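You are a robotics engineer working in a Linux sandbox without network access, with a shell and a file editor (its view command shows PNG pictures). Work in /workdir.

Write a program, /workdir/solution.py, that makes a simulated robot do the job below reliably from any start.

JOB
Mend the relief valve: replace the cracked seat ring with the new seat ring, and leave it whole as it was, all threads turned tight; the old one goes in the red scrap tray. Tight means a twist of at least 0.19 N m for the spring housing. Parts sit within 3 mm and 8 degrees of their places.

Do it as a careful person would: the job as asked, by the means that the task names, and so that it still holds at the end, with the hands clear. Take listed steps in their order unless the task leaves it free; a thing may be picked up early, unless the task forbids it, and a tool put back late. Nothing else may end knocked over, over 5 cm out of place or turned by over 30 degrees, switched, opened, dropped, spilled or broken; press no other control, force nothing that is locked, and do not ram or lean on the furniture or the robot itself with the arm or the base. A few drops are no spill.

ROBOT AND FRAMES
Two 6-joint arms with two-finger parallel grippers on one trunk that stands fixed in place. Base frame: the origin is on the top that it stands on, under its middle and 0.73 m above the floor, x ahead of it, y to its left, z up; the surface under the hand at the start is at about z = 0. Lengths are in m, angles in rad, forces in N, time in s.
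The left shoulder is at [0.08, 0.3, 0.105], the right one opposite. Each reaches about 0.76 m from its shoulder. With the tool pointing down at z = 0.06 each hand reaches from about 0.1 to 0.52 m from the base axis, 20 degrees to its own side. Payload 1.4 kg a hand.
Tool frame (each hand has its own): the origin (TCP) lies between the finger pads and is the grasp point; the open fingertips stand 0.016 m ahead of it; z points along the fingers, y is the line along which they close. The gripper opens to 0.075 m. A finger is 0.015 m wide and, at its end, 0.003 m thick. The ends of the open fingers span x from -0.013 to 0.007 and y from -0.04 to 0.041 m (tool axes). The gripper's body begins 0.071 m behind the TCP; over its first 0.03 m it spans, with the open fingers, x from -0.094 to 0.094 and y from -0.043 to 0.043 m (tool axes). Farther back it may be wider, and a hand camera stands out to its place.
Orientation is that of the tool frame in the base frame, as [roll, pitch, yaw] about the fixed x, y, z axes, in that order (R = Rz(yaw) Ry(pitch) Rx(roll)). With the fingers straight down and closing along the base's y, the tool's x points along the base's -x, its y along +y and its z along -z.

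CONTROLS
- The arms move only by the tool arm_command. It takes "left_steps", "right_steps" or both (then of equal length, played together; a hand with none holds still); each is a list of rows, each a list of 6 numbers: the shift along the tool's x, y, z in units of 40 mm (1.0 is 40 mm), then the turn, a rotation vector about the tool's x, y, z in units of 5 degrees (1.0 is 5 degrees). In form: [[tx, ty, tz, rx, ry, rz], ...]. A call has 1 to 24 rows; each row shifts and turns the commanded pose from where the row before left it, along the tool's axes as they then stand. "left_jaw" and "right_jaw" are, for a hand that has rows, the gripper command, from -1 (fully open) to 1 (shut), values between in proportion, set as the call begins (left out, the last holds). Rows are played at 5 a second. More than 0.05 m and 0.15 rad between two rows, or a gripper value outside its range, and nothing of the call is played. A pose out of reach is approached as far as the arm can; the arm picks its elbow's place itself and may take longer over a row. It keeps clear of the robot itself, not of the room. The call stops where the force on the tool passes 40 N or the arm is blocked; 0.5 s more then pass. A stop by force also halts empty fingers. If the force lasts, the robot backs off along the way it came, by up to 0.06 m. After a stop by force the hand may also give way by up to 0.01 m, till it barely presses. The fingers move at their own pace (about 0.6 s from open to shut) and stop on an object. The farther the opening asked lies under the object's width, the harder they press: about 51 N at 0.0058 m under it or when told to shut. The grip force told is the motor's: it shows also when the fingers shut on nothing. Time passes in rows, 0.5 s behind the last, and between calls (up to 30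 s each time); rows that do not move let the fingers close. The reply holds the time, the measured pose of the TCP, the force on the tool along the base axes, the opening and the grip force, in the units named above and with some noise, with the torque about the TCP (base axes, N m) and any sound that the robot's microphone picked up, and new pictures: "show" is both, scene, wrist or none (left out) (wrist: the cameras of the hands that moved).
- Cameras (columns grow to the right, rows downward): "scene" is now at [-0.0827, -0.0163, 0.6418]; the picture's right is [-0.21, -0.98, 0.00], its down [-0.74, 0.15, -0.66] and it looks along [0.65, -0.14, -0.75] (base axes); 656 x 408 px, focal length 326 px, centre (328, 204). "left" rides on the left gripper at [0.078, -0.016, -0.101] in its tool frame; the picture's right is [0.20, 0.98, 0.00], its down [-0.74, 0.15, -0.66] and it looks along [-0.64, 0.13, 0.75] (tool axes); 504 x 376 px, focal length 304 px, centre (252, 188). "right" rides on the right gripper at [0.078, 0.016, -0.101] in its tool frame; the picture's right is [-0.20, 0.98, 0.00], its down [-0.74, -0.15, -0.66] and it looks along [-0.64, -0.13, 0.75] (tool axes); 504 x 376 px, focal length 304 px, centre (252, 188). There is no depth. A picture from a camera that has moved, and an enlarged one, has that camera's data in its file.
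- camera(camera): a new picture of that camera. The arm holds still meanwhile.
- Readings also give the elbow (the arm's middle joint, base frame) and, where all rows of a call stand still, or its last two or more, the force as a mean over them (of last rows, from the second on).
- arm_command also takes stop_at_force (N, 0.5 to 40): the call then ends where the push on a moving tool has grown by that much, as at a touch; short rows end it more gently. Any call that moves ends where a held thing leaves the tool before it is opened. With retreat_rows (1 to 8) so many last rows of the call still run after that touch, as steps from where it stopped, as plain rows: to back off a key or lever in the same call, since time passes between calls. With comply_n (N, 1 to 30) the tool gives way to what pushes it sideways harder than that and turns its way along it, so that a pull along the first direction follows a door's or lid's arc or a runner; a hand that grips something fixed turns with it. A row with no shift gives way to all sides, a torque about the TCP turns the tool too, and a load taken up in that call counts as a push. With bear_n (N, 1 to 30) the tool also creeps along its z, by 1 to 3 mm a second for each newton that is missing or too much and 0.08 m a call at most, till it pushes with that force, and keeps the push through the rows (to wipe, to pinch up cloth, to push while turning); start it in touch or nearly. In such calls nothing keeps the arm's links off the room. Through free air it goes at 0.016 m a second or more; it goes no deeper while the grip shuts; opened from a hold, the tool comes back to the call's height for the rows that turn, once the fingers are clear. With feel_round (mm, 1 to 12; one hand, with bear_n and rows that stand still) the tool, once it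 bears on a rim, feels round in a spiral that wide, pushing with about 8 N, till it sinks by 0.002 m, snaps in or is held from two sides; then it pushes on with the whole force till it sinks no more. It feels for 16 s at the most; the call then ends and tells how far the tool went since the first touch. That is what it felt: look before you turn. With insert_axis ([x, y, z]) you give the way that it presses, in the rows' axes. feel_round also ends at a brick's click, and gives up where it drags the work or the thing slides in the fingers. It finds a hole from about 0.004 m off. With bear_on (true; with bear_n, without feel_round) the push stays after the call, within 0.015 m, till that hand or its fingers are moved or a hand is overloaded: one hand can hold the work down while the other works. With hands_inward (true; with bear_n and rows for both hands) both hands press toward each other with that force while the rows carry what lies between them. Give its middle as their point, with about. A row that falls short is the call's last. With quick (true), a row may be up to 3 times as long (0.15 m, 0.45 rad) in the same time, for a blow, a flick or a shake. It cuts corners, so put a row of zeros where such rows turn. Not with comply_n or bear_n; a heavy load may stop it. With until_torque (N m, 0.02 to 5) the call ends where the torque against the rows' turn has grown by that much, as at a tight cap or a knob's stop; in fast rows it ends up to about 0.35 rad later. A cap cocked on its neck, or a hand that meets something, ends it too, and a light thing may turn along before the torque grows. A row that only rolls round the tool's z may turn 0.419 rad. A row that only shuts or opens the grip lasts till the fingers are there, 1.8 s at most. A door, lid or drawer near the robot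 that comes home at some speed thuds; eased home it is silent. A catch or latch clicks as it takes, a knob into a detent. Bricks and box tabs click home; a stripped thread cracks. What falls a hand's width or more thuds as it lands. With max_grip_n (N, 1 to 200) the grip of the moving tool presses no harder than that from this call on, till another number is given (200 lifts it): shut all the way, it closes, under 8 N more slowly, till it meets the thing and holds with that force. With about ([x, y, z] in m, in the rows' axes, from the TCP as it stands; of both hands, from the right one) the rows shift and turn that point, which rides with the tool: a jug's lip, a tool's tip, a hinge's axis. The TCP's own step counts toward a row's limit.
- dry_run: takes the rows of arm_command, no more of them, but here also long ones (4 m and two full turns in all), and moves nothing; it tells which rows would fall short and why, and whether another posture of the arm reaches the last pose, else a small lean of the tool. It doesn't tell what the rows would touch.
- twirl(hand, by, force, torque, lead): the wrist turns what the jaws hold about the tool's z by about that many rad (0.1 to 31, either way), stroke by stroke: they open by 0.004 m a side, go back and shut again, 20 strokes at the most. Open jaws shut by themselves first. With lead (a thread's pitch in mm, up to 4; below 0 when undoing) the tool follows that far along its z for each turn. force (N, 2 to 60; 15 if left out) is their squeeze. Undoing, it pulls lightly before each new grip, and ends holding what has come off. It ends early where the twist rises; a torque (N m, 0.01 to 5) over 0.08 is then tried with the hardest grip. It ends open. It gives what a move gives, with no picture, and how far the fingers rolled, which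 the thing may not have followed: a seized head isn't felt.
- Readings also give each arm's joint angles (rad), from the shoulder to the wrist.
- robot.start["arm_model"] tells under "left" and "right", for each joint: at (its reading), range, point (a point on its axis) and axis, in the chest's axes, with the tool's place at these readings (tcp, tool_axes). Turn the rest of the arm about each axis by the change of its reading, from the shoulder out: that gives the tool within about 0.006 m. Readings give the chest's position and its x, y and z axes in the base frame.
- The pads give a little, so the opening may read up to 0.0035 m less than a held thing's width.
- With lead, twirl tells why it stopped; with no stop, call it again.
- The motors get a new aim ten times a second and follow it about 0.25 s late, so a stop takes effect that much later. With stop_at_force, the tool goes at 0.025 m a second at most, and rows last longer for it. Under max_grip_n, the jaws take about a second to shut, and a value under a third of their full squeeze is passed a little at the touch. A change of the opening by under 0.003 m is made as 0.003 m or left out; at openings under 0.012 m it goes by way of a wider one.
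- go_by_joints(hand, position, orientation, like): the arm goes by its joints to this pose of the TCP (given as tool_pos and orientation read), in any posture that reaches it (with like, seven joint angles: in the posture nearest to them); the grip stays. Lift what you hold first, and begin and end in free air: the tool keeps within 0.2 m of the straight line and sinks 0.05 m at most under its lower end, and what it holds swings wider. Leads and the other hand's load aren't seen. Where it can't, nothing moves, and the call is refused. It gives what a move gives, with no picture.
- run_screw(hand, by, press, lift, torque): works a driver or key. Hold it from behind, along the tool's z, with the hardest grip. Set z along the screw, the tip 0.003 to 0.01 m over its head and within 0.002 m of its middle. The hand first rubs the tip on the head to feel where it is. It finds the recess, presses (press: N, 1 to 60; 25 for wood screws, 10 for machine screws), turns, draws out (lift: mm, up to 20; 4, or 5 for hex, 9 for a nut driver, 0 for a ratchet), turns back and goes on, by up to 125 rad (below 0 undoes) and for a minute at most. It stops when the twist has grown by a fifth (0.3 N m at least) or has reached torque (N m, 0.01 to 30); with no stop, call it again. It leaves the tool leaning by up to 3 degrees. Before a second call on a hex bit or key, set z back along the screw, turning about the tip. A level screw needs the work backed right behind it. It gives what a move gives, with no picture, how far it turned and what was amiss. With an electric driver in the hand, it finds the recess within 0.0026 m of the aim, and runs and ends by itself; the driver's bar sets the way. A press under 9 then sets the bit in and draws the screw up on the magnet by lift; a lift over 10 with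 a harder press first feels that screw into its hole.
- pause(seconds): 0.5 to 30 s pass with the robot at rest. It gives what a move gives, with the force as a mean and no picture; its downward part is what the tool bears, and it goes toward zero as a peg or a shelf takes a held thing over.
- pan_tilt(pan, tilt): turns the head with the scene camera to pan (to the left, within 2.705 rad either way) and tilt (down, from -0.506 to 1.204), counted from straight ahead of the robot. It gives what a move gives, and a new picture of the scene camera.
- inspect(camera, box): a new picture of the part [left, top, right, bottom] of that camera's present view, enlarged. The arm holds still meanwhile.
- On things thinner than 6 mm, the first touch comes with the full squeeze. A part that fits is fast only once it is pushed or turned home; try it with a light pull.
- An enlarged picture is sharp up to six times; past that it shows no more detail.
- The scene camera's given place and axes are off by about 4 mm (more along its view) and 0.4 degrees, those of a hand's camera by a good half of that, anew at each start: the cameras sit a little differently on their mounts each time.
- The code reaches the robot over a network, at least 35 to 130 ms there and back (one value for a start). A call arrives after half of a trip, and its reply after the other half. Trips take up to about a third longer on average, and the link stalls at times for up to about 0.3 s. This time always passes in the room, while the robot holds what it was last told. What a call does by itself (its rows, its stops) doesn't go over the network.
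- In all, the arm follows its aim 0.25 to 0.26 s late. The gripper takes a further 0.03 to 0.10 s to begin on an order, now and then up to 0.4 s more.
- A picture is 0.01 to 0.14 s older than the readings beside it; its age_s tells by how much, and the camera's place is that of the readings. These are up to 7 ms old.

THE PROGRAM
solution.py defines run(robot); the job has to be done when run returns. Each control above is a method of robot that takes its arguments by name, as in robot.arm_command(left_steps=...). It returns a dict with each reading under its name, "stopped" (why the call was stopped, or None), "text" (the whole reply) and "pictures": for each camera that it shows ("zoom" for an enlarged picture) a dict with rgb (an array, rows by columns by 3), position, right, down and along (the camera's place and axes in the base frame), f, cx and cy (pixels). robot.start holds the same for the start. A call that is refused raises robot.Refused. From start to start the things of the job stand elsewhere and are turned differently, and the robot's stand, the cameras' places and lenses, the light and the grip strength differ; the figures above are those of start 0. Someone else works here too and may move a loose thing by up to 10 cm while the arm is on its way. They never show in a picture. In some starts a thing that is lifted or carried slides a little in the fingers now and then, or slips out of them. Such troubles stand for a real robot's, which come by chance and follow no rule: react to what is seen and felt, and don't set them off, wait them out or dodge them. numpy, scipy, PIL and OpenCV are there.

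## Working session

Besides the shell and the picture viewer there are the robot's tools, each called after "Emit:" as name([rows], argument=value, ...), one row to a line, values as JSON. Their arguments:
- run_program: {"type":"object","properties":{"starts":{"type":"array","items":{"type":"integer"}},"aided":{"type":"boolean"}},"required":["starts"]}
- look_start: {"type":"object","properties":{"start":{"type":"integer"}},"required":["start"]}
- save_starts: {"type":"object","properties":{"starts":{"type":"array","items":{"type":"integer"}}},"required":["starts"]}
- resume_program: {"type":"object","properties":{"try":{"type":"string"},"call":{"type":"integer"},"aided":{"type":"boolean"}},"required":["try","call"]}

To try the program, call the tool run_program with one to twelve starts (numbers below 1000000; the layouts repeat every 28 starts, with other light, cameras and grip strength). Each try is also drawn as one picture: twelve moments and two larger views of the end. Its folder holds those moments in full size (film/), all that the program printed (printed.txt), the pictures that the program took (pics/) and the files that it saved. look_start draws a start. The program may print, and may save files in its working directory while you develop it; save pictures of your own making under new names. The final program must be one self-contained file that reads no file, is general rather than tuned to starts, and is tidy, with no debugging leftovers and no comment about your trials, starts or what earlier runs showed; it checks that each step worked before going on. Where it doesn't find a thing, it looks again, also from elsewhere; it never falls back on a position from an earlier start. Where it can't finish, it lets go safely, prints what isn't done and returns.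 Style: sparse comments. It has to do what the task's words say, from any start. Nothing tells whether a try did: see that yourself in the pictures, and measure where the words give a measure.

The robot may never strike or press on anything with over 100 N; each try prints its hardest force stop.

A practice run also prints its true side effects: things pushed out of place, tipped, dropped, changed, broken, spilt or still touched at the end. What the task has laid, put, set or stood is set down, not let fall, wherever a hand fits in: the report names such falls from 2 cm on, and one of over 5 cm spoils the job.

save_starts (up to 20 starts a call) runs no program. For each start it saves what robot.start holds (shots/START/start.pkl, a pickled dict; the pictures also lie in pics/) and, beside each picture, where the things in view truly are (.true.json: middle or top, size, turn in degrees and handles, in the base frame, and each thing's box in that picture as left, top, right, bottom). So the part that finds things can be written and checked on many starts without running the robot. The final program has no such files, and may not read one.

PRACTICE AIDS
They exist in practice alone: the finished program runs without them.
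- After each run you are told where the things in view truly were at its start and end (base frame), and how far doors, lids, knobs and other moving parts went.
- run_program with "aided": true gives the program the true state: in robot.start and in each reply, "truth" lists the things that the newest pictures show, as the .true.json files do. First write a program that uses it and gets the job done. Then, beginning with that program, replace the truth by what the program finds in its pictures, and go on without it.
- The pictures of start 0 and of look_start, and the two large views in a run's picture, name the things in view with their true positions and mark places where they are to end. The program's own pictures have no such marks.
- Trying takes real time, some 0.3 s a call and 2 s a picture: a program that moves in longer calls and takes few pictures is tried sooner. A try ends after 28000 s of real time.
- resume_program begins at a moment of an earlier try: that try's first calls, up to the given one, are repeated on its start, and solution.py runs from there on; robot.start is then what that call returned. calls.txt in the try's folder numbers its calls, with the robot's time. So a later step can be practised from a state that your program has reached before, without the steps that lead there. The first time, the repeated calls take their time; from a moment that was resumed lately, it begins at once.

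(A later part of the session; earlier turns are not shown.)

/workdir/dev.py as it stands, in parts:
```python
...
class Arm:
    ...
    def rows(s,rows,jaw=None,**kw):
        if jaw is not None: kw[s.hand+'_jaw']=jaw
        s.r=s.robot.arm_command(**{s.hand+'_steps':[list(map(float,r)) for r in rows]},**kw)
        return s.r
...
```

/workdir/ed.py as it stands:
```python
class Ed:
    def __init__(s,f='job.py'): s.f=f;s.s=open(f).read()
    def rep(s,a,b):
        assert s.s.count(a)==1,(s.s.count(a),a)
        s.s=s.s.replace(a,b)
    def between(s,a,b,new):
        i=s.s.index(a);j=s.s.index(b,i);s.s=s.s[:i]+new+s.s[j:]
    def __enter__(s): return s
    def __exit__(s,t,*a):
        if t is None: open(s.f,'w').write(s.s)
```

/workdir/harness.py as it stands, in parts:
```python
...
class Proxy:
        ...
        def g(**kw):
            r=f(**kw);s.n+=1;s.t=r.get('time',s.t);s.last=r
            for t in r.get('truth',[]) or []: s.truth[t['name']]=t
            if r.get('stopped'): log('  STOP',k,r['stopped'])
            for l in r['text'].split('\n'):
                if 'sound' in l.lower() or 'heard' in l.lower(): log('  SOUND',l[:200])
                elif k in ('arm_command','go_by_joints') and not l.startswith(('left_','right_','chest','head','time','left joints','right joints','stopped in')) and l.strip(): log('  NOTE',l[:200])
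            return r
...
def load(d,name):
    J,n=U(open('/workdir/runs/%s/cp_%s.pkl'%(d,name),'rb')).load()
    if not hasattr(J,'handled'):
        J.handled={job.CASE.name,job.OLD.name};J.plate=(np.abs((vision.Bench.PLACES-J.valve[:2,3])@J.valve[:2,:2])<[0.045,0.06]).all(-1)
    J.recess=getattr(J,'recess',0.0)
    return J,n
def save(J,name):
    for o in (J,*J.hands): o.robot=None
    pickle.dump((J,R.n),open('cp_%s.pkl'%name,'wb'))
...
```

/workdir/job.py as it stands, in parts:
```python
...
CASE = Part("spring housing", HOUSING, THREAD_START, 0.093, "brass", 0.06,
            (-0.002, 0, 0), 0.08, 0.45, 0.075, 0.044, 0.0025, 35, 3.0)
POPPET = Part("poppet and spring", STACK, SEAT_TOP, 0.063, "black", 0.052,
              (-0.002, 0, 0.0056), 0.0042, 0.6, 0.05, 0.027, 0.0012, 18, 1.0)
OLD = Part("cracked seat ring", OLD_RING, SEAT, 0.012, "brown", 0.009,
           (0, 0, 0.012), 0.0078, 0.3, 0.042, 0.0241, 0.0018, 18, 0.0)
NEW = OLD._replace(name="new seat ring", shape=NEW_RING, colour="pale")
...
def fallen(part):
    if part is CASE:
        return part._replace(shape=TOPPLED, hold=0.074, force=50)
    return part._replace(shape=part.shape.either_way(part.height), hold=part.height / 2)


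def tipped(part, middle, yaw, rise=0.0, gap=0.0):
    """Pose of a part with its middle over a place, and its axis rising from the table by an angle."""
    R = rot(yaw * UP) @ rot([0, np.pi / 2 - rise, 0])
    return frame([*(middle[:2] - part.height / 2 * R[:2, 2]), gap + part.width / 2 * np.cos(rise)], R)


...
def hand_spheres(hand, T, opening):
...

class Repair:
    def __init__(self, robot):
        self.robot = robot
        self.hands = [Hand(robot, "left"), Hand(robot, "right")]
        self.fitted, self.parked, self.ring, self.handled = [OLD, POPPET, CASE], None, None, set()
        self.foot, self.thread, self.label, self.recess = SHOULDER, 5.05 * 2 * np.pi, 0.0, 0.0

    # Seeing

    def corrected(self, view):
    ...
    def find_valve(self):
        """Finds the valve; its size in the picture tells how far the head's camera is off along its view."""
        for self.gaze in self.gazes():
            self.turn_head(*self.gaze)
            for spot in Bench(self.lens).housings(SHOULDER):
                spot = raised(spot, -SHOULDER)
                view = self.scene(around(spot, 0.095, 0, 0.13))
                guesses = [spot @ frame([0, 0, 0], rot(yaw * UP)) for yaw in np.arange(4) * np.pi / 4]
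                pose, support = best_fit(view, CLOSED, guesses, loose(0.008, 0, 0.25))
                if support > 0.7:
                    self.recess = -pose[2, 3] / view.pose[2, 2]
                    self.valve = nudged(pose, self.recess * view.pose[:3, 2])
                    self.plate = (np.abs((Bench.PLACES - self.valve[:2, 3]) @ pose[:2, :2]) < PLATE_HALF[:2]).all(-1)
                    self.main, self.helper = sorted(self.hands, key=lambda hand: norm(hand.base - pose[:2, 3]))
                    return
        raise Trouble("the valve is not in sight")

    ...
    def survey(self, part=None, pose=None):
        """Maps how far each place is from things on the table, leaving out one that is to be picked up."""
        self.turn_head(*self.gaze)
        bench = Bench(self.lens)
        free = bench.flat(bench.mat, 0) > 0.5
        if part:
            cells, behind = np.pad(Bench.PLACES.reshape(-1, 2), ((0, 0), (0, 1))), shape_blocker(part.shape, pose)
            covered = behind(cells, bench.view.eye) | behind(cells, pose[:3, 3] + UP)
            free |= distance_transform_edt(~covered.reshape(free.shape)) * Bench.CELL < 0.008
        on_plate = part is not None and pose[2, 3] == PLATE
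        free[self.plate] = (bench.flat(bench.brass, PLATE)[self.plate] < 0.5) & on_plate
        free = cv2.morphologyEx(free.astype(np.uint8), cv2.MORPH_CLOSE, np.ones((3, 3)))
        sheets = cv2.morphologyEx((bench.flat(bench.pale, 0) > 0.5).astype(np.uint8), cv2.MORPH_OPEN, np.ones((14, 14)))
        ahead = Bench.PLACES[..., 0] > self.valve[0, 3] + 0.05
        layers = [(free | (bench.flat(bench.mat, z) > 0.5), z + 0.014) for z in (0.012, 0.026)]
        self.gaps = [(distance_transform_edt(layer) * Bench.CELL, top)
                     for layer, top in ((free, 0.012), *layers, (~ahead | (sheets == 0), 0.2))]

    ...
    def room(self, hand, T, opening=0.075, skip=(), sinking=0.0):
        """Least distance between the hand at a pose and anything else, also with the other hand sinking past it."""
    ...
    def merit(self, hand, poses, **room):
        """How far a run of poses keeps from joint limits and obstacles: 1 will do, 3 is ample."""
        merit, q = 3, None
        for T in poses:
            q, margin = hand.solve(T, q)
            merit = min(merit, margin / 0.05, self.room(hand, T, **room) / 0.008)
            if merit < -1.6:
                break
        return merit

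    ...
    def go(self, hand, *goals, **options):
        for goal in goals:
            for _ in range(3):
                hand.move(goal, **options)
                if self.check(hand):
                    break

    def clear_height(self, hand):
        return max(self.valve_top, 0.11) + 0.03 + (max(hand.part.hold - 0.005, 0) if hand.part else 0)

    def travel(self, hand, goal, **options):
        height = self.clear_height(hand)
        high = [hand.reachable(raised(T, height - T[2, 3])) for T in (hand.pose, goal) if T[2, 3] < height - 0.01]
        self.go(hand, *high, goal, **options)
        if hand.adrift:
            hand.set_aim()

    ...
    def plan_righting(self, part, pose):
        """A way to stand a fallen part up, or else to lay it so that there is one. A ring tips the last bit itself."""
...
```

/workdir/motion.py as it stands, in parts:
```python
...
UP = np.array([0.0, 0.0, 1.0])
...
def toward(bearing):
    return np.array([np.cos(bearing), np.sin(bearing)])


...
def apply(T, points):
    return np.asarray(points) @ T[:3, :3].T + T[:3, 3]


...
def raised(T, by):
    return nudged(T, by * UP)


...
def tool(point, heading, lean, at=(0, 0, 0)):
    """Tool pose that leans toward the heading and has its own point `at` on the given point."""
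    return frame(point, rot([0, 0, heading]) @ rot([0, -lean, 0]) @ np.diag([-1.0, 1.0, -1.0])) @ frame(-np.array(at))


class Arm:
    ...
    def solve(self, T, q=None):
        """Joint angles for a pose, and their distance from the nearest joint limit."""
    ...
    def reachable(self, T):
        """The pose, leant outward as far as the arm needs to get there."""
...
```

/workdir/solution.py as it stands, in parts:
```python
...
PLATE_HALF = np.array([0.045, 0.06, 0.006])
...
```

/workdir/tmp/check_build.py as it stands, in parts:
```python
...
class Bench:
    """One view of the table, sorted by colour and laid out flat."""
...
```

View /workdir/runs/074_start3500/film.png

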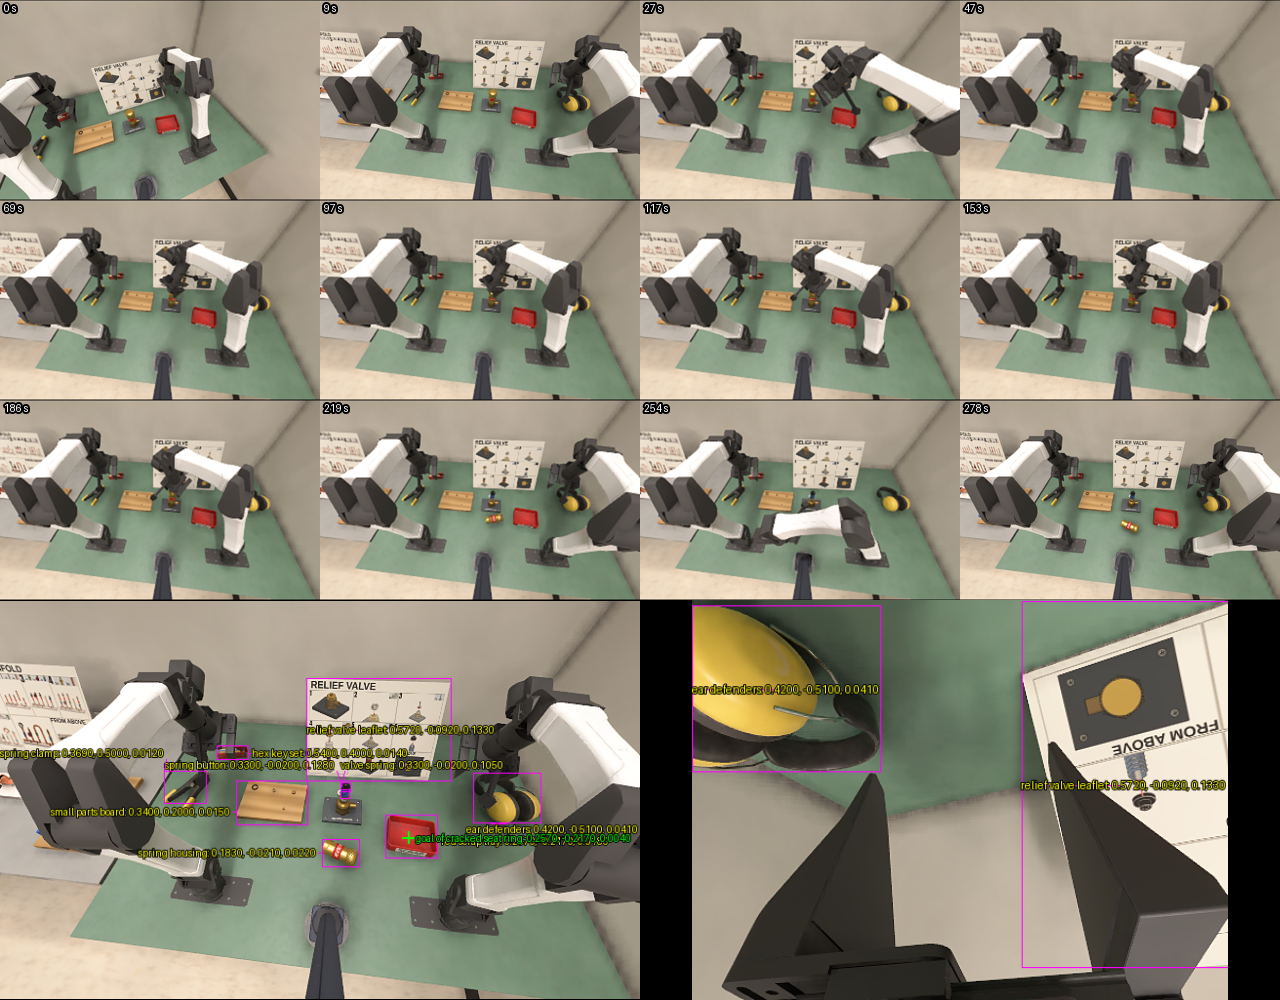

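```bash
cd /workdir; cp job.py old/job_074.py; python - <<'E'
from ed import Ed
with Ed('job.py') as e:
    e.rep('''        height = self.clear_height(hand)
        high = [hand.reachable(raised(T, height - T[2, 3])) for T in (hand.pose, goal) if T[2, 3] < height - 0.01]
        self.go(hand, *high, goal, **options)
''','''        rises = [(T, self.clear_height(hand) - 0.014 - lowest(hand, T)) for T in (hand.pose, goal)]
        self.go(hand, *(hand.reachable(raised(T, rise)) for T, rise in rises if rise > 0.01), goal, **options)
''')
    e.rep('''class Repair:
''','''def lowest(hand, T):
    centres, radii = hand_spheres(hand, T, 0)
    return (centres[:, 2] - radii).min()


class Repair:
''')
    e.rep('''merit = min(merit, margin / 0.05, self.room(hand, T, **room) / 0.008)''','''merit = min(merit, margin / 0.05, margin / 0.005, self.room(hand, T, **room) / 0.008)''')
    e.rep('''hold=0.074, force=50)''','''hold=0.074, opening=0.062, force=50)''')
E
cat > t_right4.py <<'E'
import harness,job,numpy as np,sys,time
from job import *
last=[None]
job.print=lambda *a: last.__setitem__(0,a[1]) if a[0]=='righting' else None
d=sys.argv[1];J,_=harness.load(d,'prepare');J.fitted=[OLD,POPPET];g=np.random.default_rng(1);n=0;rows=[]
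while n<14:
    c=np.r_[J.valve[:2,3]+g.uniform(0.07,0.15)*toward(g.uniform(1.2,5.1)),0]
    pose=tipped(CASE,c,g.uniform(0,6.28))
    pts=apply(pose,[[0,0,z] for z in (0.015,0.045,0.075)])
    cell=((pts[:,:2]-Bench.CORNER)/Bench.CELL).astype(int)
    if J.gaps[0][0][cell[:,0],cell[:,1]].min()<0.02: continue
    n+=1;res=[]
    for kw in eval(sys.argv[2]):
        t=time.time()
        try: r=J.plan_righting(fallen(CASE)._replace(**kw),pose);hand,way=r[0],r[-1];res.append('%s%+.1f%s'%(hand.name[0],last[0],'U' if way[-1][2,2]>0.5 else 'L'))
        except Trouble: res.append('none')
    rows.append('/'.join(res))
print(d,' '.join(rows))
E
nproc; for s in 3500 3501 3503 3507; do timeout 550 python t_right4.py 074_start$s "[dict(opening=0.075),{}]" & done; wait
```

```text
2
074_start3501 l-0.6L/l-0.6L none/none l-0.6L/l-0.6L none/none l+1.2L/l+1.2L none/none l+0.3L/l+0.3U l+1.2U/l+1.2U l-1.6L/l-1.6L l+1.2L/l+1.2L l+1.2L/l+1.2L l-1.6L/l-1.6L l+1.2L/l+1.2L l-0.6L/l-0.6L
074_start3507 l-0.6L/l-0.6L none/none l+0.3L/l+0.3L none/none l+0.3L/l+0.3L none/none l+0.3L/l+1.2L l+0.3L/l+0.3U l+1.2U/l+1.2U l-1.6L/l-1.6L l-1.6L/l-1.6L l+1.2L/l+1.2L l-0.6L/l-0.6L l+0.3U/l+0.3U
074_start3503 l-0.6L/l-0.6L none/none l-0.6L/l-0.6L none/none l+1.2L/l+1.2L none/none l+0.3L/l+1.2L l+0.3L/l+0.3L l-1.6U/l-1.6U l-1.6L/l-1.6L l+0.3L/l+0.3L l-0.6L/l-0.6L l+1.2L/l+0.3L l-0.6L/l+1.2L
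074_start3500 r+0.3L/r+0.3L r+0.3L/r+0.3L none/none r-1.6L/none r+0.3L/r+1.2L r+0.3L/r+1.2L r-1.6U/r-1.6U r-0.6L/r-0.6L r+1.2L/r+1.2L r+1.2L/r+1.2L r-1.6L/r-1.6L l-1.6U/l-1.6U l-0.6L/l-0.6L r+0.3L/r+0.3L
```

View /workdir/runs/074_start3503/end.jpg

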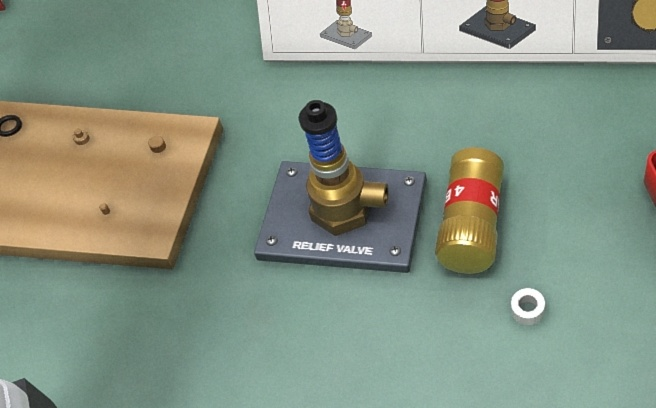

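```bash
cd /workdir; cat > t_right5.py <<'E'
import harness,job,numpy as np,sys,time,pickle,glob
from job import *
np.set_printoptions(precision=3,suppress=True,linewidth=170)
d=sys.argv[1];J,_=harness.load(d,'failed')
P={p.name:p for p in (CASE,POPPET,OLD,NEW)};J.fitted=[P[p.name] for p in J.fitted]
f=sorted(glob.glob('runs/%s/ov/*.pkl'%d))
cand=[pickle.load(open(x,'rb')) for x in f]
pose=[c[3] for c in cand if abs(c[3][2,2])<0.3][-1]
print(pose, J.valve[:3,3])
for kw in ({},dict(at=(-0.002,0,0.006)),dict(at=(-0.002,0,0.006),opening=0.056)):
  part=fallen(CASE)._replace(**kw)
  middle, yaw = apply(pose, part.height / 2 * UP), np.arctan2(pose[1, 2], pose[0, 2])
  flat=tipped(part,middle,yaw)
  print(kw)
  for slant,hand,side in product((0.68,0.5,0.25,0,-0.35),J.hands,(1,-1)):
    goal = pose @ inv(flat) @ tool(apply(flat, part.hold * UP), yaw + np.pi * (side > 0), side * slant, part.at)
    q,m=hand.solve(goal)
    if m<-0.1: continue
    c,r=hand_spheres(hand,goal,part.opening)
    cells = np.clip((c[:, :2] - Bench.CORNER) / Bench.CELL, 0, np.array(J.plate.shape) - 1).astype(int)
    g=np.array([np.hypot(gap[cells[:,0],cells[:,1]],np.maximum(c[:,2]-top,0))-r for gap,top in J.gaps])
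    v=np.hypot(np.maximum(norm(c[:,:2]-J.valve[:2,3],axis=1)-0.024,0),np.maximum(c[:,2]-J.valve_top,0))-r
    print(slant,hand.name,side,'margin %.2f room %.1f'%(m,1e3*J.room(hand,goal,part.opening)),'gaps',(g.min(1)*1e3).round(1),g.argmin(1),'valve %.1f'%(v.min()*1e3),v.argmin())
E
python t_right5.py 074_start3503; python t_right5.py 074_start3500 | head -5
```

```text
[[-0.034  0.017 -0.999  0.368]
 [ 0.004 -1.    -0.017  0.085]
 [-0.999 -0.004  0.034  0.018]
 [ 0.     0.     0.     1.   ]] [0.317 0.185 0.   ]
{}
0.68 left 1 margin 0.79 room -11.5 gaps [  4.    0.  -11.5 170.5] [ 5  5  6 11] valve 23.8 7
0.68 left -1 margin 0.00 room -12.0 gaps [  3.1  -7.4 -12.  168.5] [ 1  2  7 12] valve 29.2 12
0.68 right 1 margin 0.85 room -11.5 gaps [  4.    0.  -11.5 170.5] [ 5  5  6 11] valve 23.8 7
0.68 right -1 margin 0.12 room -12.0 gaps [  3.1  -7.4 -12.  168.5] [ 1  2  7 12] valve 29.2 12
0.5 left 1 margin 0.92 room -10.9 gaps [  3.8   0.  -10.9 150.6] [ 5  5  6 11] valve 18.8 7
0.5 left -1 margin -0.03 room -12.0 gaps [  3.2  -4.5 -12.  146.7] [ 1  2  2 12] valve 28.1 12
0.5 right 1 margin 0.70 room -10.9 gaps [  3.8   0.  -10.9 150.6] [ 5  5  6 11] valve 18.8 7
0.5 right -1 margin 0.10 room -12.0 gaps [  3.2  -4.5 -12.  146.7] [ 1  2  2 12] valve 28.1 12
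0.25 left 1 margin 0.81 room -10.8 gaps [  3.7   0.  -10.8 110.6] [ 5  5  6 15] valve 12.8 7
0.25 right 1 margin 0.48 room -10.8 gaps [  3.7   0.  -10.8 110.6] [ 5  5  6 15] valve 12.8 7
0.25 right -1 margin 0.04 room -12.0 gaps [  3.4  -1.2 -12.  119.7] [ 1  2  2 17] valve 22.8 3
0 left 1 margin 0.59 room -11.5 gaps [  3.5   0.  -11.5  66.6] [ 5  5  6 15] valve 8.9 7
0 right 1 margin 0.22 room -11.5 gaps [  3.5   0.  -11.5  66.6] [ 5  5  6 15] valve 8.9 7
0 right -1 margin -0.03 room -11.3 gaps [  3.5   0.  -11.3  94.3] [ 1  1  2 17] valve 16.1 3
-0.35 left 1 margin 0.26 room -12.0 gaps [  3.3  -3.3 -12.   17.1] [ 5  6  6 15] valve 7.6 7
{'at': (-0.002, 0, 0.006)}
0.68 left 1 margin 0.79 room -8.0 gaps [  6.5   0.   -8.  174.4] [ 4  5  6 11] valve 26.2 7
0.68 left -1 margin 0.02 room -11.5 gaps [  6.8  -2.8 -11.5 170.5] [ 1  2  2 12] valve 30.0 12
0.68 right 1 margin 0.83 room -8.0 gaps [  6.5   0.   -8.  174.4] [ 4  5  6 11] valve 26.2 7
0.68 right -1 margin 0.13 room -11.5 gaps [  6.8  -2.8 -11.5 170.5] [ 1  2  2 12] valve 30.0 12
0.5 left 1 margin 0.92 room -6.6 gaps [  6.4   0.   -6.6 154.6] [ 4  5  6 11] valve 20.3 7
0.5 left -1 margin -0.02 room -11.4 gaps [  7.1   0.  -11.4 150.6] [ 0  1  2 12] valve 27.9 12
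0.5 right 1 margin 0.68 room -6.6 gaps [  6.4   0.   -6.6 154.6] [ 4  5  6 11] valve 20.3 7
0.5 right -1 margin 0.11 room -11.4 gaps [  7.1   0.  -11.4 150.6] [ 0  1  2 12] valve 27.9 12
0.25 left 1 margin 0.79 room -6.0 gaps [  6.4   0.   -6.  110.7] [ 4  5  6 15] valve 13.3 7
0.25 right 1 margin 0.46 room -6.0 gaps [  6.4   0.   -6.  110.7] [ 4  5  6 15] valve 13.3 7
0.25 right -1 margin 0.05 room -8.7 gaps [  6.7   0.   -8.7 121.7] [ 0  1  2 17] valve 23.6 3
0 left 1 margin 0.57 room -7.0 gaps [ 6.5  0.  -7.  66.6] [ 4  5  6 15] valve 8.9 7
0 right 1 margin 0.20 room -7.0 gaps [ 6.5  0.  -7.  66.6] [ 4  5  6 15] valve 8.9 7
0 right -1 margin -0.03 room -6.6 gaps [ 6.5  0.  -6.6 94.3] [ 0  1  2 17] valve 16.0 3
-0.35 left 1 margin 0.24 room -10.6 gaps [  7.7   0.  -10.6  15.1] [ 5  5  6 15] valve 7.9 7
{'at': (-0.002, 0, 0.006), 'opening': 0.056}
0.68 left 1 margin 0.79 room -5.5 gaps [ 10.2   4.   -5.5 174.4] [ 5  5  6 11] valve 28.4 7
0.68 left -1 margin 0.02 room -7.8 gaps [  9.3  -1.1  -7.8 170.5] [ 1  2  2 12] valve 30.0 12
0.68 right 1 margin 0.83 room -5.5 gaps [ 10.2   4.   -5.5 174.4] [ 5  5  6 11] valve 28.4 7
0.68 right -1 margin 0.13 room -7.8 gaps [  9.3  -1.1  -7.8 170.5] [ 1  2  2 12] valve 30.0 12
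0.5 left 1 margin 0.92 room -4.4 gaps [ 10.3   4.   -4.4 154.6] [ 4  5  6 11] valve 22.8 7
0.5 left -1 margin -0.02 room -7.7 gaps [  9.8   2.   -7.7 150.6] [ 1  2  2 12] valve 27.9 12
0.5 right 1 margin 0.68 room -4.4 gaps [ 10.3   4.   -4.4 154.6] [ 4  5  6 11] valve 22.8 7
0.5 right -1 margin 0.11 room -7.7 gaps [  9.8   2.   -7.7 150.6] [ 1  2  2 12] valve 27.9 12
0.25 left 1 margin 0.79 room -3.9 gaps [ 10.3   4.   -3.9 110.7] [ 4  5  6 15] valve 16.1 7
0.25 right 1 margin 0.46 room -3.9 gaps [ 10.3   4.   -3.9 110.7] [ 4  5  6 15] valve 16.1 7
0.25 right -1 margin 0.05 room -5.9 gaps [ 10.4   4.   -5.9 121.7] [ 1  1  2 17] valve 26.0 3
0 left 1 margin 0.57 room -4.7 gaps [10.4  4.  -4.7 66.6] [ 4  5  6 15] valve 11.8 7
0 right 1 margin 0.20 room -4.7 gaps [10.4  4.  -4.7 66.6] [ 4  5  6 15] valve 11.8 7
0 right -1 margin -0.03 room -4.3 gaps [10.4  4.  -4.3 94.3] [ 0  1  2 17] valve 18.6 3
-0.35 left 1 margin 0.24 room -7.2 gaps [10.   3.4 -7.2 15.1] [ 5  6  6 15] valve 10.8 7
[[ 0.081  0.908  0.41   0.2  ]
 [-0.183  0.418 -0.89   0.009]
 [-0.98  -0.003  0.2    0.06 ]
 [ 0.     0.     0.     1.   ]] [ 0.328 -0.021  0.   ]
{}
```

```bash
cd /workdir; python - <<'E'
from ed import Ed
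with Ed('job.py') as e:
    e.rep('''                    self.plate = (np.abs((Bench.PLACES - self.valve[:2, 3]) @ pose[:2, :2]) < PLATE_HALF[:2]).all(-1)
''','''                    off = np.abs((Bench.PLACES - self.valve[:2, 3]) @ pose[:2, :2])
                    self.plate = (off < PLATE_HALF[:2]).all(-1)
                    self.bare_plate = self.plate & (off > [0.026, 0.045]).any(-1)
''')
    e.rep('''layers = [(free | (bench.flat(bench.mat, z) > 0.5), z + 0.014) for z in (0.012, 0.026)]''','''layers = [(free | self.bare_plate | (bench.flat(bench.mat, z) > 0.5), z + 0.014) for z in (0.012, 0.026)]''')
    e.rep('''hold=0.074, opening=0.062, force=50)''','''at=(-0.002, 0, 0.004), hold=0.074, opening=0.06, force=50)''')
with Ed('harness.py') as e:
    e.rep('''    J.recess=getattr(J,'recess',0.0)
''','''    J.recess=getattr(J,'recess',0.0)
    if not hasattr(J,'bare_plate'):
        J.bare_plate=J.plate&(np.abs((vision.Bench.PLACES-J.valve[:2,3])@J.valve[:2,:2])>[0.026,0.045]).any(-1)
''')
E
cat runs/074_start3500/solution.py; grep -n "== remove_housing" runs/074_start350*/log.txt; cat runs/071_start3500/solution.py
```

```text
import sys; sys.path.insert(0,'/workdir')
import harness
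def run(robot):
    g=harness.seed(robot);a=g.uniform(0.08,0.13)
    harness.main(robot,drops=[['remove_housing','spring housing',lambda d,z:d>a]])
runs/074_start3500/log.txt:20:[25 27] == remove_housing
runs/074_start3501/log.txt:19:[24 28] == remove_housing
runs/074_start3502/log.txt:17:[22 26] == remove_housing
runs/074_start3503/log.txt:18:[24 29] == remove_housing
runs/074_start3504/log.txt:17:[22 27] == remove_housing
runs/074_start3505/log.txt:17:[22 26] == remove_housing
runs/074_start3506/log.txt:17:[22 28] == remove_housing
runs/074_start3507/log.txt:17:[26 31] == remove_housing
import sys; sys.path.insert(0,'/workdir')
import harness
def run(robot):
    g=harness.seed(robot);a=g.uniform(0.08,0.13)
    harness.main(robot,until='remove_housing',drops=[['remove_housing','spring housing',lambda d,z:d>a]])
```

```bash
cd /workdir; cp runs/074_start3500/solution.py solution.py
```

```text
(no output)
```

Emit:
run_program(starts=[3500,3503,3507,3508,3509,3510,3511,3512,3513,3514,3515,3516])

```text
start 3500: the program ran to its end; ended at 764 s after 542 calls; force stops 0; side effects: none; picture: runs/075_start3500/film.png
truly, at the start (base frame, m): spring housing middle [0.33, -0.02, 0.097], turned -90.0 degrees; scrap top [0.259, -0.209, 0.004], turned -99.0 degrees; small parts board middle [0.34, 0.2, 0.015], turned -90.0 degrees; red scrap tray middle [0.259, -0.209, 0.018], turned -99.0 degrees; hex key set middle [0.54, 0.4, 0.014], turned -80.0 degrees; spring clamp middle [0.369, 0.5, 0.012], turned -20.0 degrees; ear defenders middle [0.42, -0.51, 0.041], turned -78.0 degrees; relief valve leaflet middle [0.572, -0.092, 0.133], turned -87.0 degrees
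truly, at the end (base frame, m): spring housing middle [0.33, -0.02, 0.097], turned -79.0 degrees; cracked seat ring middle [0.264, -0.214, 0.01], turned -111.0 degrees; scrap top [0.259, -0.209, 0.004], turned -99.0 degrees; small parts board middle [0.34, 0.2, 0.015], turned -90.0 degrees; ear defenders middle [0.42, -0.51, 0.041], turned -78.0 degrees; red scrap tray middle [0.259, -0.209, 0.018], turned -99.0 degrees; spring clamp middle [0.369, 0.5, 0.012], turned -20.0 degrees; hex key set middle [0.54, 0.4, 0.014], turned -80.0 degrees; relief valve leaflet middle [0.572, -0.092, 0.133], turned -87.0 degrees

start 3503: the program ran to its end; ended at 700 s after 466 calls; force stops 0; side effects: none; picture: runs/075_start3503/film.png
truly, at the start (base frame, m): new seat ring middle [0.262, 0.027, 0.006], turned 68.0 degrees; spring housing middle [0.33, 0.18, 0.097], turned -90.0 degrees; scrap top [0.372, -0.132, 0.004], turned -67.0 degrees; ear defenders middle [0.42, -0.31, 0.041], turned -78.0 degrees; small parts board middle [0.34, 0.4, 0.015], turned -90.0 degrees; red scrap tray middle [0.372, -0.132, 0.018], turned -67.0 degrees; relief valve leaflet middle [0.604, 0.085, 0.133], turned -85.0 degrees; hex key set middle [0.54, 0.6, 0.014], turned -80.0 degrees; spring clamp middle [0.369, 0.7, 0.012], turned -20.0 degrees
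truly, at the end (base frame, m): valve poppet middle [0.33, 0.18, 0.101], turned -87.0 degrees; spring plate middle [0.331, 0.18, 0.086], turned -87.0 degrees; spring housing middle [0.33, 0.18, 0.097], turned -56.0 degrees; cracked seat ring middle [0.374, -0.132, 0.01], turned -123.0 degrees; scrap top [0.373, -0.133, 0.004], turned -67.0 degrees; ear defenders middle [0.42, -0.31, 0.041], turned -78.0 degrees; small parts board middle [0.34, 0.4, 0.015], turned -90.0 degrees; red scrap tray middle [0.373, -0.133, 0.018], turned -67.0 degrees; hex key set middle [0.54, 0.6, 0.014], turned -80.0 degrees; spring clamp middle [0.369, 0.7, 0.012], turned -20.0 degrees

start 3507: the program ran to its end; ended at 274 s after 156 calls; force stops 0; side effects: none; picture: runs/075_start3507/film.png
truly, at the start (base frame, m): new seat ring middle [0.325, -0.016, 0.006], turned 150.0 degrees; spring housing middle [0.33, 0.18, 0.097], turned -90.0 degrees; scrap top [0.283, -0.127, 0.004], turned -95.0 degrees; ear defenders middle [0.42, -0.31, 0.041], turned -78.0 degrees; small parts board middle [0.34, 0.4, 0.015], turned -90.0 degrees; red scrap tray middle [0.283, -0.127, 0.018], turned -95.0 degrees; relief valve leaflet middle [0.581, 0.047, 0.133], turned -80.0 degrees; hex key set middle [0.54, 0.6, 0.014], turned -80.0 degrees; spring clamp middle [0.369, 0.7, 0.012], turned -20.0 degrees
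truly, at the end (base frame, m): new seat ring middle [0.325, -0.016, 0.006], turned 150.0 degrees; valve poppet middle [0.33, 0.18, 0.101], turned -90.0 degrees; spring plate middle [0.33, 0.18, 0.086], turned -90.0 degrees; valve spring middle [0.33, 0.18, 0.105], turned -90.0 degrees; spring button middle [0.33, 0.18, 0.128], turned -90.0 degrees; spring housing middle [0.138, 0.171, 0.047], turned -104.0 degrees; cracked seat ring middle [0.33, 0.18, 0.068], turned -90.0 degrees; scrap top [0.283, -0.127, 0.004], turned -95.0 degrees; ear defenders middle [0.42, -0.31, 0.041], turned -78.0 degrees; small parts board middle [0.34, 0.4, 0.015], turned -90.0 degrees; red scrap tray middle [0.283, -0.127, 0.018], turned -95.0 degrees; spring clamp middle [0.369, 0.7, 0.012], turned -20.0 degrees; hex key set middle [0.54, 0.6, 0.014], turned -80.0 degrees; relief valve leaflet middle [0.581, 0.047, 0.133], turned -80.0 degrees
motion.Trouble: the spring housing cannot be found

start 3508: the program ran to its end; ended at 731 s after 472 calls; force stops 0; side effects: none; picture: runs/075_start3508/film.png
truly, at the start (base frame, m): new seat ring middle [0.424, 0.066, 0.006], turned 86.0 degrees; spring housing middle [0.33, -0.02, 0.097], turned -90.0 degrees; scrap top [0.373, -0.186, 0.004], turned 0.0 degrees; small parts board middle [0.34, 0.2, 0.015], turned -90.0 degrees; red scrap tray middle [0.373, -0.186, 0.018], turned 0.0 degrees; hex key set middle [0.54, 0.4, 0.014], turned -80.0 degrees; spring clamp middle [0.369, 0.5, 0.012], turned -20.0 degrees; ear defenders middle [0.42, -0.51, 0.041], turned -78.0 degrees; relief valve leaflet middle [0.573, 0.107, 0.133], turned -90.0 degrees; air silencer middle [0.35, 0.705, 0.044], turned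 -90.0 degrees; wheel valve middle [0.261, 0.713, 0.045], turned -98.0 degrees
truly, at the end (base frame, m): spring housing middle [0.33, -0.02, 0.097], turned 104.0 degrees; cracked seat ring middle [0.373, -0.184, 0.01], turned -115.0 degrees; scrap top [0.373, -0.186, 0.004], turned 0.0 degrees; small parts board middle [0.34, 0.2, 0.015], turned -90.0 degrees; ear defenders middle [0.42, -0.51, 0.041], turned -78.0 degrees; red scrap tray middle [0.373, -0.186, 0.018], turned 0.0 degrees; spring clamp middle [0.369, 0.5, 0.012], turned -20.0 degrees; hex key set middle [0.54, 0.4, 0.014], turned -80.0 degrees; relief valve leaflet middle [0.573, 0.107, 0.133], turned -90.0 degrees

start 3509: the program ran to its end; ended at 677 s after 417 calls; force stops 0; side effects: none; picture: runs/075_start3509/film.png
truly, at the start (base frame, m): new seat ring middle [0.447, 0.033, 0.006], turned 123.0 degrees; spring housing middle [0.33, -0.02, 0.097], turned -90.0 degrees; scrap top [0.244, -0.226, 0.004], turned -127.0 degrees; small parts board middle [0.34, 0.2, 0.015], turned -90.0 degrees; red scrap tray middle [0.244, -0.226, 0.018], turned -127.0 degrees; hex key set middle [0.54, 0.4, 0.014], turned -80.0 degrees; spring clamp middle [0.369, 0.5, 0.012], turned -20.0 degrees; ear defenders middle [0.42, -0.51, 0.041], turned -78.0 degrees; relief valve leaflet middle [0.591, -0.034, 0.133], turned -86.0 degrees
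truly, at the end (base frame, m): spring housing middle [0.33, -0.02, 0.097], turned 140.0 degrees; cracked seat ring middle [0.245, -0.228, 0.01], turned -126.0 degrees; scrap top [0.245, -0.228, 0.004], turned -127.0 degrees; small parts board middle [0.34, 0.2, 0.015], turned -90.0 degrees; ear defenders middle [0.42, -0.51, 0.041], turned -78.0 degrees; red scrap tray middle [0.245, -0.228, 0.018], turned -127.0 degrees; spring clamp middle [0.369, 0.5, 0.012], turned -20.0 degrees; hex key set middle [0.54, 0.4, 0.014], turned -80.0 degrees; relief valve leaflet middle [0.591, -0.034, 0.133], turned -86.0 degrees

start 3510: the program ran to its end; ended at 275 s after 149 calls; force stops 0; side effects: rf scrap is still touched; picture: runs/075_start3510/film.png
truly, at the start (base frame, m): new seat ring middle [0.408, 0.024, 0.006], turned -24.0 degrees; spring housing middle [0.33, -0.02, 0.097], turned -90.0 degrees; scrap top [0.168, -0.104, 0.004], turned -52.0 degrees; small parts board middle [0.34, 0.2, 0.015], turned -90.0 degrees; hex key set middle [0.54, 0.4, 0.014], turned -80.0 degrees; spring clamp middle [0.369, 0.5, 0.012], turned -20.0 degrees; ear defenders middle [0.42, -0.51, 0.041], turned -78.0 degrees; relief valve leaflet middle [0.59, 0.076, 0.133], turned -93.0 degrees; red scrap tray middle [0.168, -0.104, 0.018], turned -52.0 degrees
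truly, at the end (base frame, m): new seat ring middle [0.408, 0.024, 0.006], turned -24.0 degrees; valve poppet middle [0.33, -0.02, 0.101], turned -90.0 degrees; spring plate middle [0.33, -0.02, 0.086], turned -90.0 degrees; valve spring middle [0.33, -0.02, 0.105], turned -90.0 degrees; spring button middle [0.33, -0.02, 0.128], turned -90.0 degrees; spring housing middle [0.15, -0.36, 0.022], turned -113.0 degrees; cracked seat ring middle [0.33, -0.02, 0.068], turned -90.0 degrees; scrap top [0.11, -0.119, 0.004], turned -74.0 degrees; small parts board middle [0.34, 0.2, 0.015], turned -90.0 degrees; ear defenders middle [0.42, -0.51, 0.041], turned -78.0 degrees; spring clamp middle [0.369, 0.5, 0.012], turned -20.0 degrees; hex key set middle [0.54, 0.4, 0.014], turned -80.0 degrees; relief valve leaflet middle [0.59, 0.076, 0.133], turned -93.0 degrees; red scrap tray middle [0.11, -0.119, 0.018], turned -74.0 degrees
motion.Trouble: the spring housing cannot be found

start 3511: the program ran to its end; ended at 609 s after 365 calls; force stops 0; side effects: none; picture: runs/075_start3511/film.png
truly, at the start (base frame, m): new seat ring middle [0.412, -0.104, 0.006], turned -84.0 degrees; spring housing middle [0.33, -0.02, 0.097], turned -90.0 degrees; scrap top [0.161, 0.004, 0.004], turned -60.0 degrees; small parts board middle [0.34, 0.2, 0.015], turned -90.0 degrees; hex key set middle [0.54, 0.4, 0.014], turned -80.0 degrees; spring clamp middle [0.369, 0.5, 0.012], turned -20.0 degrees; ear defenders middle [0.42, -0.51, 0.041], turned -78.0 degrees; relief valve leaflet middle [0.593, -0.146, 0.133], turned -93.0 degrees; red scrap tray middle [0.161, 0.004, 0.018], turned -60.0 degrees; air silencer middle [0.35, 0.705, 0.044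], turned -90.0 degrees
truly, at the end (base frame, m): spring housing middle [0.33, -0.02, 0.097], turned -91.0 degrees; cracked seat ring middle [0.164, 0.003, 0.01], turned -65.0 degrees; scrap top [0.161, 0.004, 0.004], turned -60.0 degrees; small parts board middle [0.34, 0.2, 0.015], turned -90.0 degrees; ear defenders middle [0.42, -0.51, 0.041], turned -78.0 degrees; spring clamp middle [0.369, 0.5, 0.012], turned -20.0 degrees; hex key set middle [0.54, 0.4, 0.014], turned -80.0 degrees; relief valve leaflet middle [0.593, -0.146, 0.133], turned -93.0 degrees; red scrap tray middle [0.161, 0.004, 0.018], turned -60.0 degrees

start 3512: the program ran to its end; ended at 640 s after 407 calls; force stops 0; side effects: none; picture: runs/075_start3512/film.png
truly, at the start (base frame, m): new seat ring middle [0.401, -0.05, 0.006], turned 37.0 degrees; spring housing middle [0.33, -0.02, 0.097], turned -90.0 degrees; scrap top [0.342, -0.226, 0.004], turned -115.0 degrees; red scrap tray middle [0.342, -0.226, 0.018], turned -115.0 degrees; small parts board middle [0.34, 0.2, 0.015], turned -90.0 degrees; hex key set middle [0.54, 0.4, 0.014], turned -80.0 degrees; spring clamp middle [0.369, 0.5, 0.012], turned -20.0 degrees; ear defenders middle [0.42, -0.51, 0.041], turned -78.0 degrees; relief valve leaflet middle [0.614, -0.119, 0.133], turned -88.0 degrees; air silencer middle [0.35, 0.705, 0.044], turned -90.0 degrees; wheel valve middle [0.261, 0.713, 0.045], turned -98.0 degrees
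truly, at the end (base frame, m): spring housing middle [0.33, -0.02, 0.097], turned 121.0 degrees; cracked seat ring middle [0.343, -0.225, 0.01], turned -122.0 degrees; scrap top [0.342, -0.226, 0.004], turned -115.0 degrees; red scrap tray middle [0.342, -0.226, 0.018], turned -115.0 degrees; small parts board middle [0.34, 0.2, 0.015], turned -90.0 degrees; ear defenders middle [0.42, -0.51, 0.041], turned -78.0 degrees; spring clamp middle [0.369, 0.5, 0.012], turned -20.0 degrees; hex key set middle [0.54, 0.4, 0.014], turned -80.0 degrees; relief valve leaflet middle [0.614, -0.119, 0.133], turned -88.0 degrees

start 3513: the program ran to its end; ended at 741 s after 482 calls; force stops 0; side effects: none; picture: runs/075_start3513/film.png
truly, at the start (base frame, m): new seat ring middle [0.236, 0.069, 0.006], turned 152.0 degrees; spring housing middle [0.33, -0.02, 0.097], turned -90.0 degrees; scrap top [0.272, -0.191, 0.004], turned -73.0 degrees; small parts board middle [0.34, 0.2, 0.015], turned -90.0 degrees; red scrap tray middle [0.272, -0.191, 0.018], turned -73.0 degrees; hex key set middle [0.54, 0.4, 0.014], turned -80.0 degrees; spring clamp middle [0.369, 0.5, 0.012], turned -20.0 degrees; ear defenders middle [0.42, -0.51, 0.041], turned -78.0 degrees; relief valve leaflet middle [0.566, -0.022, 0.133], turned -102.0 degrees
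truly, at the end (base frame, m): spring housing middle [0.33, -0.02, 0.097], turned 90.0 degrees; cracked seat ring middle [0.274, -0.188, 0.01], turned -108.0 degrees; scrap top [0.272, -0.19, 0.004], turned -73.0 degrees; small parts board middle [0.34, 0.2, 0.015], turned -90.0 degrees; ear defenders middle [0.42, -0.51, 0.041], turned -78.0 degrees; red scrap tray middle [0.272, -0.19, 0.018], turned -73.0 degrees; spring clamp middle [0.369, 0.5, 0.012], turned -20.0 degrees; hex key set middle [0.54, 0.4, 0.014], turned -80.0 degrees; relief valve leaflet middle [0.566, -0.022, 0.133], turned -102.0 degrees

start 3514: the program ran to its end; ended at 650 s after 422 calls; force stops 0; side effects: none; picture: runs/075_start3514/film.png
truly, at the start (base frame, m): new seat ring middle [0.288, -0.124, 0.006], turned 45.0 degrees; spring housing middle [0.33, -0.02, 0.097], turned -90.0 degrees; scrap top [0.359, -0.238, 0.004], turned 78.0 degrees; red scrap tray middle [0.359, -0.238, 0.018], turned 78.0 degrees; small parts board middle [0.34, 0.2, 0.015], turned -90.0 degrees; hex key set middle [0.54, 0.4, 0.014], turned -80.0 degrees; spring clamp middle [0.369, 0.5, 0.012], turned -20.0 degrees; ear defenders middle [0.42, -0.51, 0.041], turned -78.0 degrees; relief valve leaflet middle [0.607, -0.051, 0.133], turned -91.0 degrees
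truly, at the end (base frame, m): spring housing middle [0.33, -0.02, 0.097], turned 110.0 degrees; cracked seat ring middle [0.362, -0.235, 0.01], turned -124.0 degrees; scrap top [0.359, -0.238, 0.004], turned 78.0 degrees; red scrap tray middle [0.359, -0.238, 0.018], turned 78.0 degrees; small parts board middle [0.34, 0.2, 0.015], turned -90.0 degrees; ear defenders middle [0.42, -0.51, 0.041], turned -78.0 degrees; spring clamp middle [0.369, 0.5, 0.012], turned -20.0 degrees; hex key set middle [0.54, 0.4, 0.014], turned -80.0 degrees; relief valve leaflet middle [0.607, -0.051, 0.133], turned -91.0 degrees

start 3515: the program ran to its end; ended at 635 s after 370 calls; force stops 0; side effects: none; picture: runs/075_start3515/film.png
truly, at the start (base frame, m): spring housing middle [0.33, -0.02, 0.097], turned -90.0 degrees; scrap top [0.338, -0.226, 0.004], turned -85.0 degrees; red scrap tray middle [0.338, -0.226, 0.018], turned -85.0 degrees; small parts board middle [0.34, 0.2, 0.015], turned -90.0 degrees; hex key set middle [0.54, 0.4, 0.014], turned -80.0 degrees; spring clamp middle [0.369, 0.5, 0.012], turned -20.0 degrees; ear defenders middle [0.42, -0.51, 0.041], turned -78.0 degrees; relief valve leaflet middle [0.574, 0.033, 0.133], turned -88.0 degrees
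truly, at the end (base frame, m): spring housing middle [0.33, -0.02, 0.097], turned -93.0 degrees; cracked seat ring middle [0.341, -0.226, 0.01], turned -119.0 degrees; scrap top [0.338, -0.226, 0.004], turned -85.0 degrees; red scrap tray middle [0.338, -0.226, 0.018], turned -85.0 degrees; small parts board middle [0.34, 0.2, 0.015], turned -90.0 degrees; ear defenders middle [0.42, -0.51, 0.041], turned -78.0 degrees; spring clamp middle [0.369, 0.5, 0.012], turned -20.0 degrees; hex key set middle [0.54, 0.4, 0.014], turned -80.0 degrees; relief valve leaflet middle [0.574, 0.033, 0.133], turned -88.0 degrees

start 3516: the program ran to its end; ended at 251 s after 120 calls; force stops 0; side effects: none; picture: runs/075_start3516/film.png
truly, at the start (base frame, m): new seat ring middle [0.426, -0.141, 0.006], turned -179.0 degrees; spring housing middle [0.33, -0.02, 0.097], turned -90.0 degrees; scrap top [0.149, -0.121, 0.004], turned 143.0 degrees; small parts board middle [0.34, 0.2, 0.015], turned -90.0 degrees; hex key set middle [0.54, 0.4, 0.014], turned -80.0 degrees; spring clamp middle [0.369, 0.5, 0.012], turned -20.0 degrees; ear defenders middle [0.42, -0.51, 0.041], turned -78.0 degrees; red scrap tray middle [0.149, -0.121, 0.018], turned 143.0 degrees; relief valve leaflet middle [0.617, -0.03, 0.133], turned -88.0 degrees
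truly, at the end (base frame, m): new seat ring middle [0.426, -0.141, 0.006], turned -179.0 degrees; valve poppet middle [0.33, -0.02, 0.101], turned -90.0 degrees; spring plate middle [0.33, -0.02, 0.086], turned -90.0 degrees; valve spring middle [0.33, -0.02, 0.105], turned -90.0 degrees; spring button middle [0.33, -0.02, 0.128], turned -90.0 degrees; spring housing middle [0.15, -0.146, 0.025], turned -174.0 degrees; cracked seat ring middle [0.33, -0.02, 0.068], turned -90.0 degrees; scrap top [0.162, -0.15, 0.004], turned 135.0 degrees; small parts board middle [0.34, 0.2, 0.015], turned -90.0 degrees; ear defenders middle [0.42, -0.51, 0.041], turned -78.0 degrees; spring clamp middle [0.369, 0.5, 0.012], turned -20.0 degrees; hex key set middle [0.54, 0.4, 0.014], turned -80.0 degrees; red scrap tray middle [0.162, -0.15, 0.018], turned 135.0 degrees; relief valve leaflet middle [0.617, -0.03, 0.133], turned -88.0 degrees
motion.Trouble: the right arm cannot reach where it has to go
```

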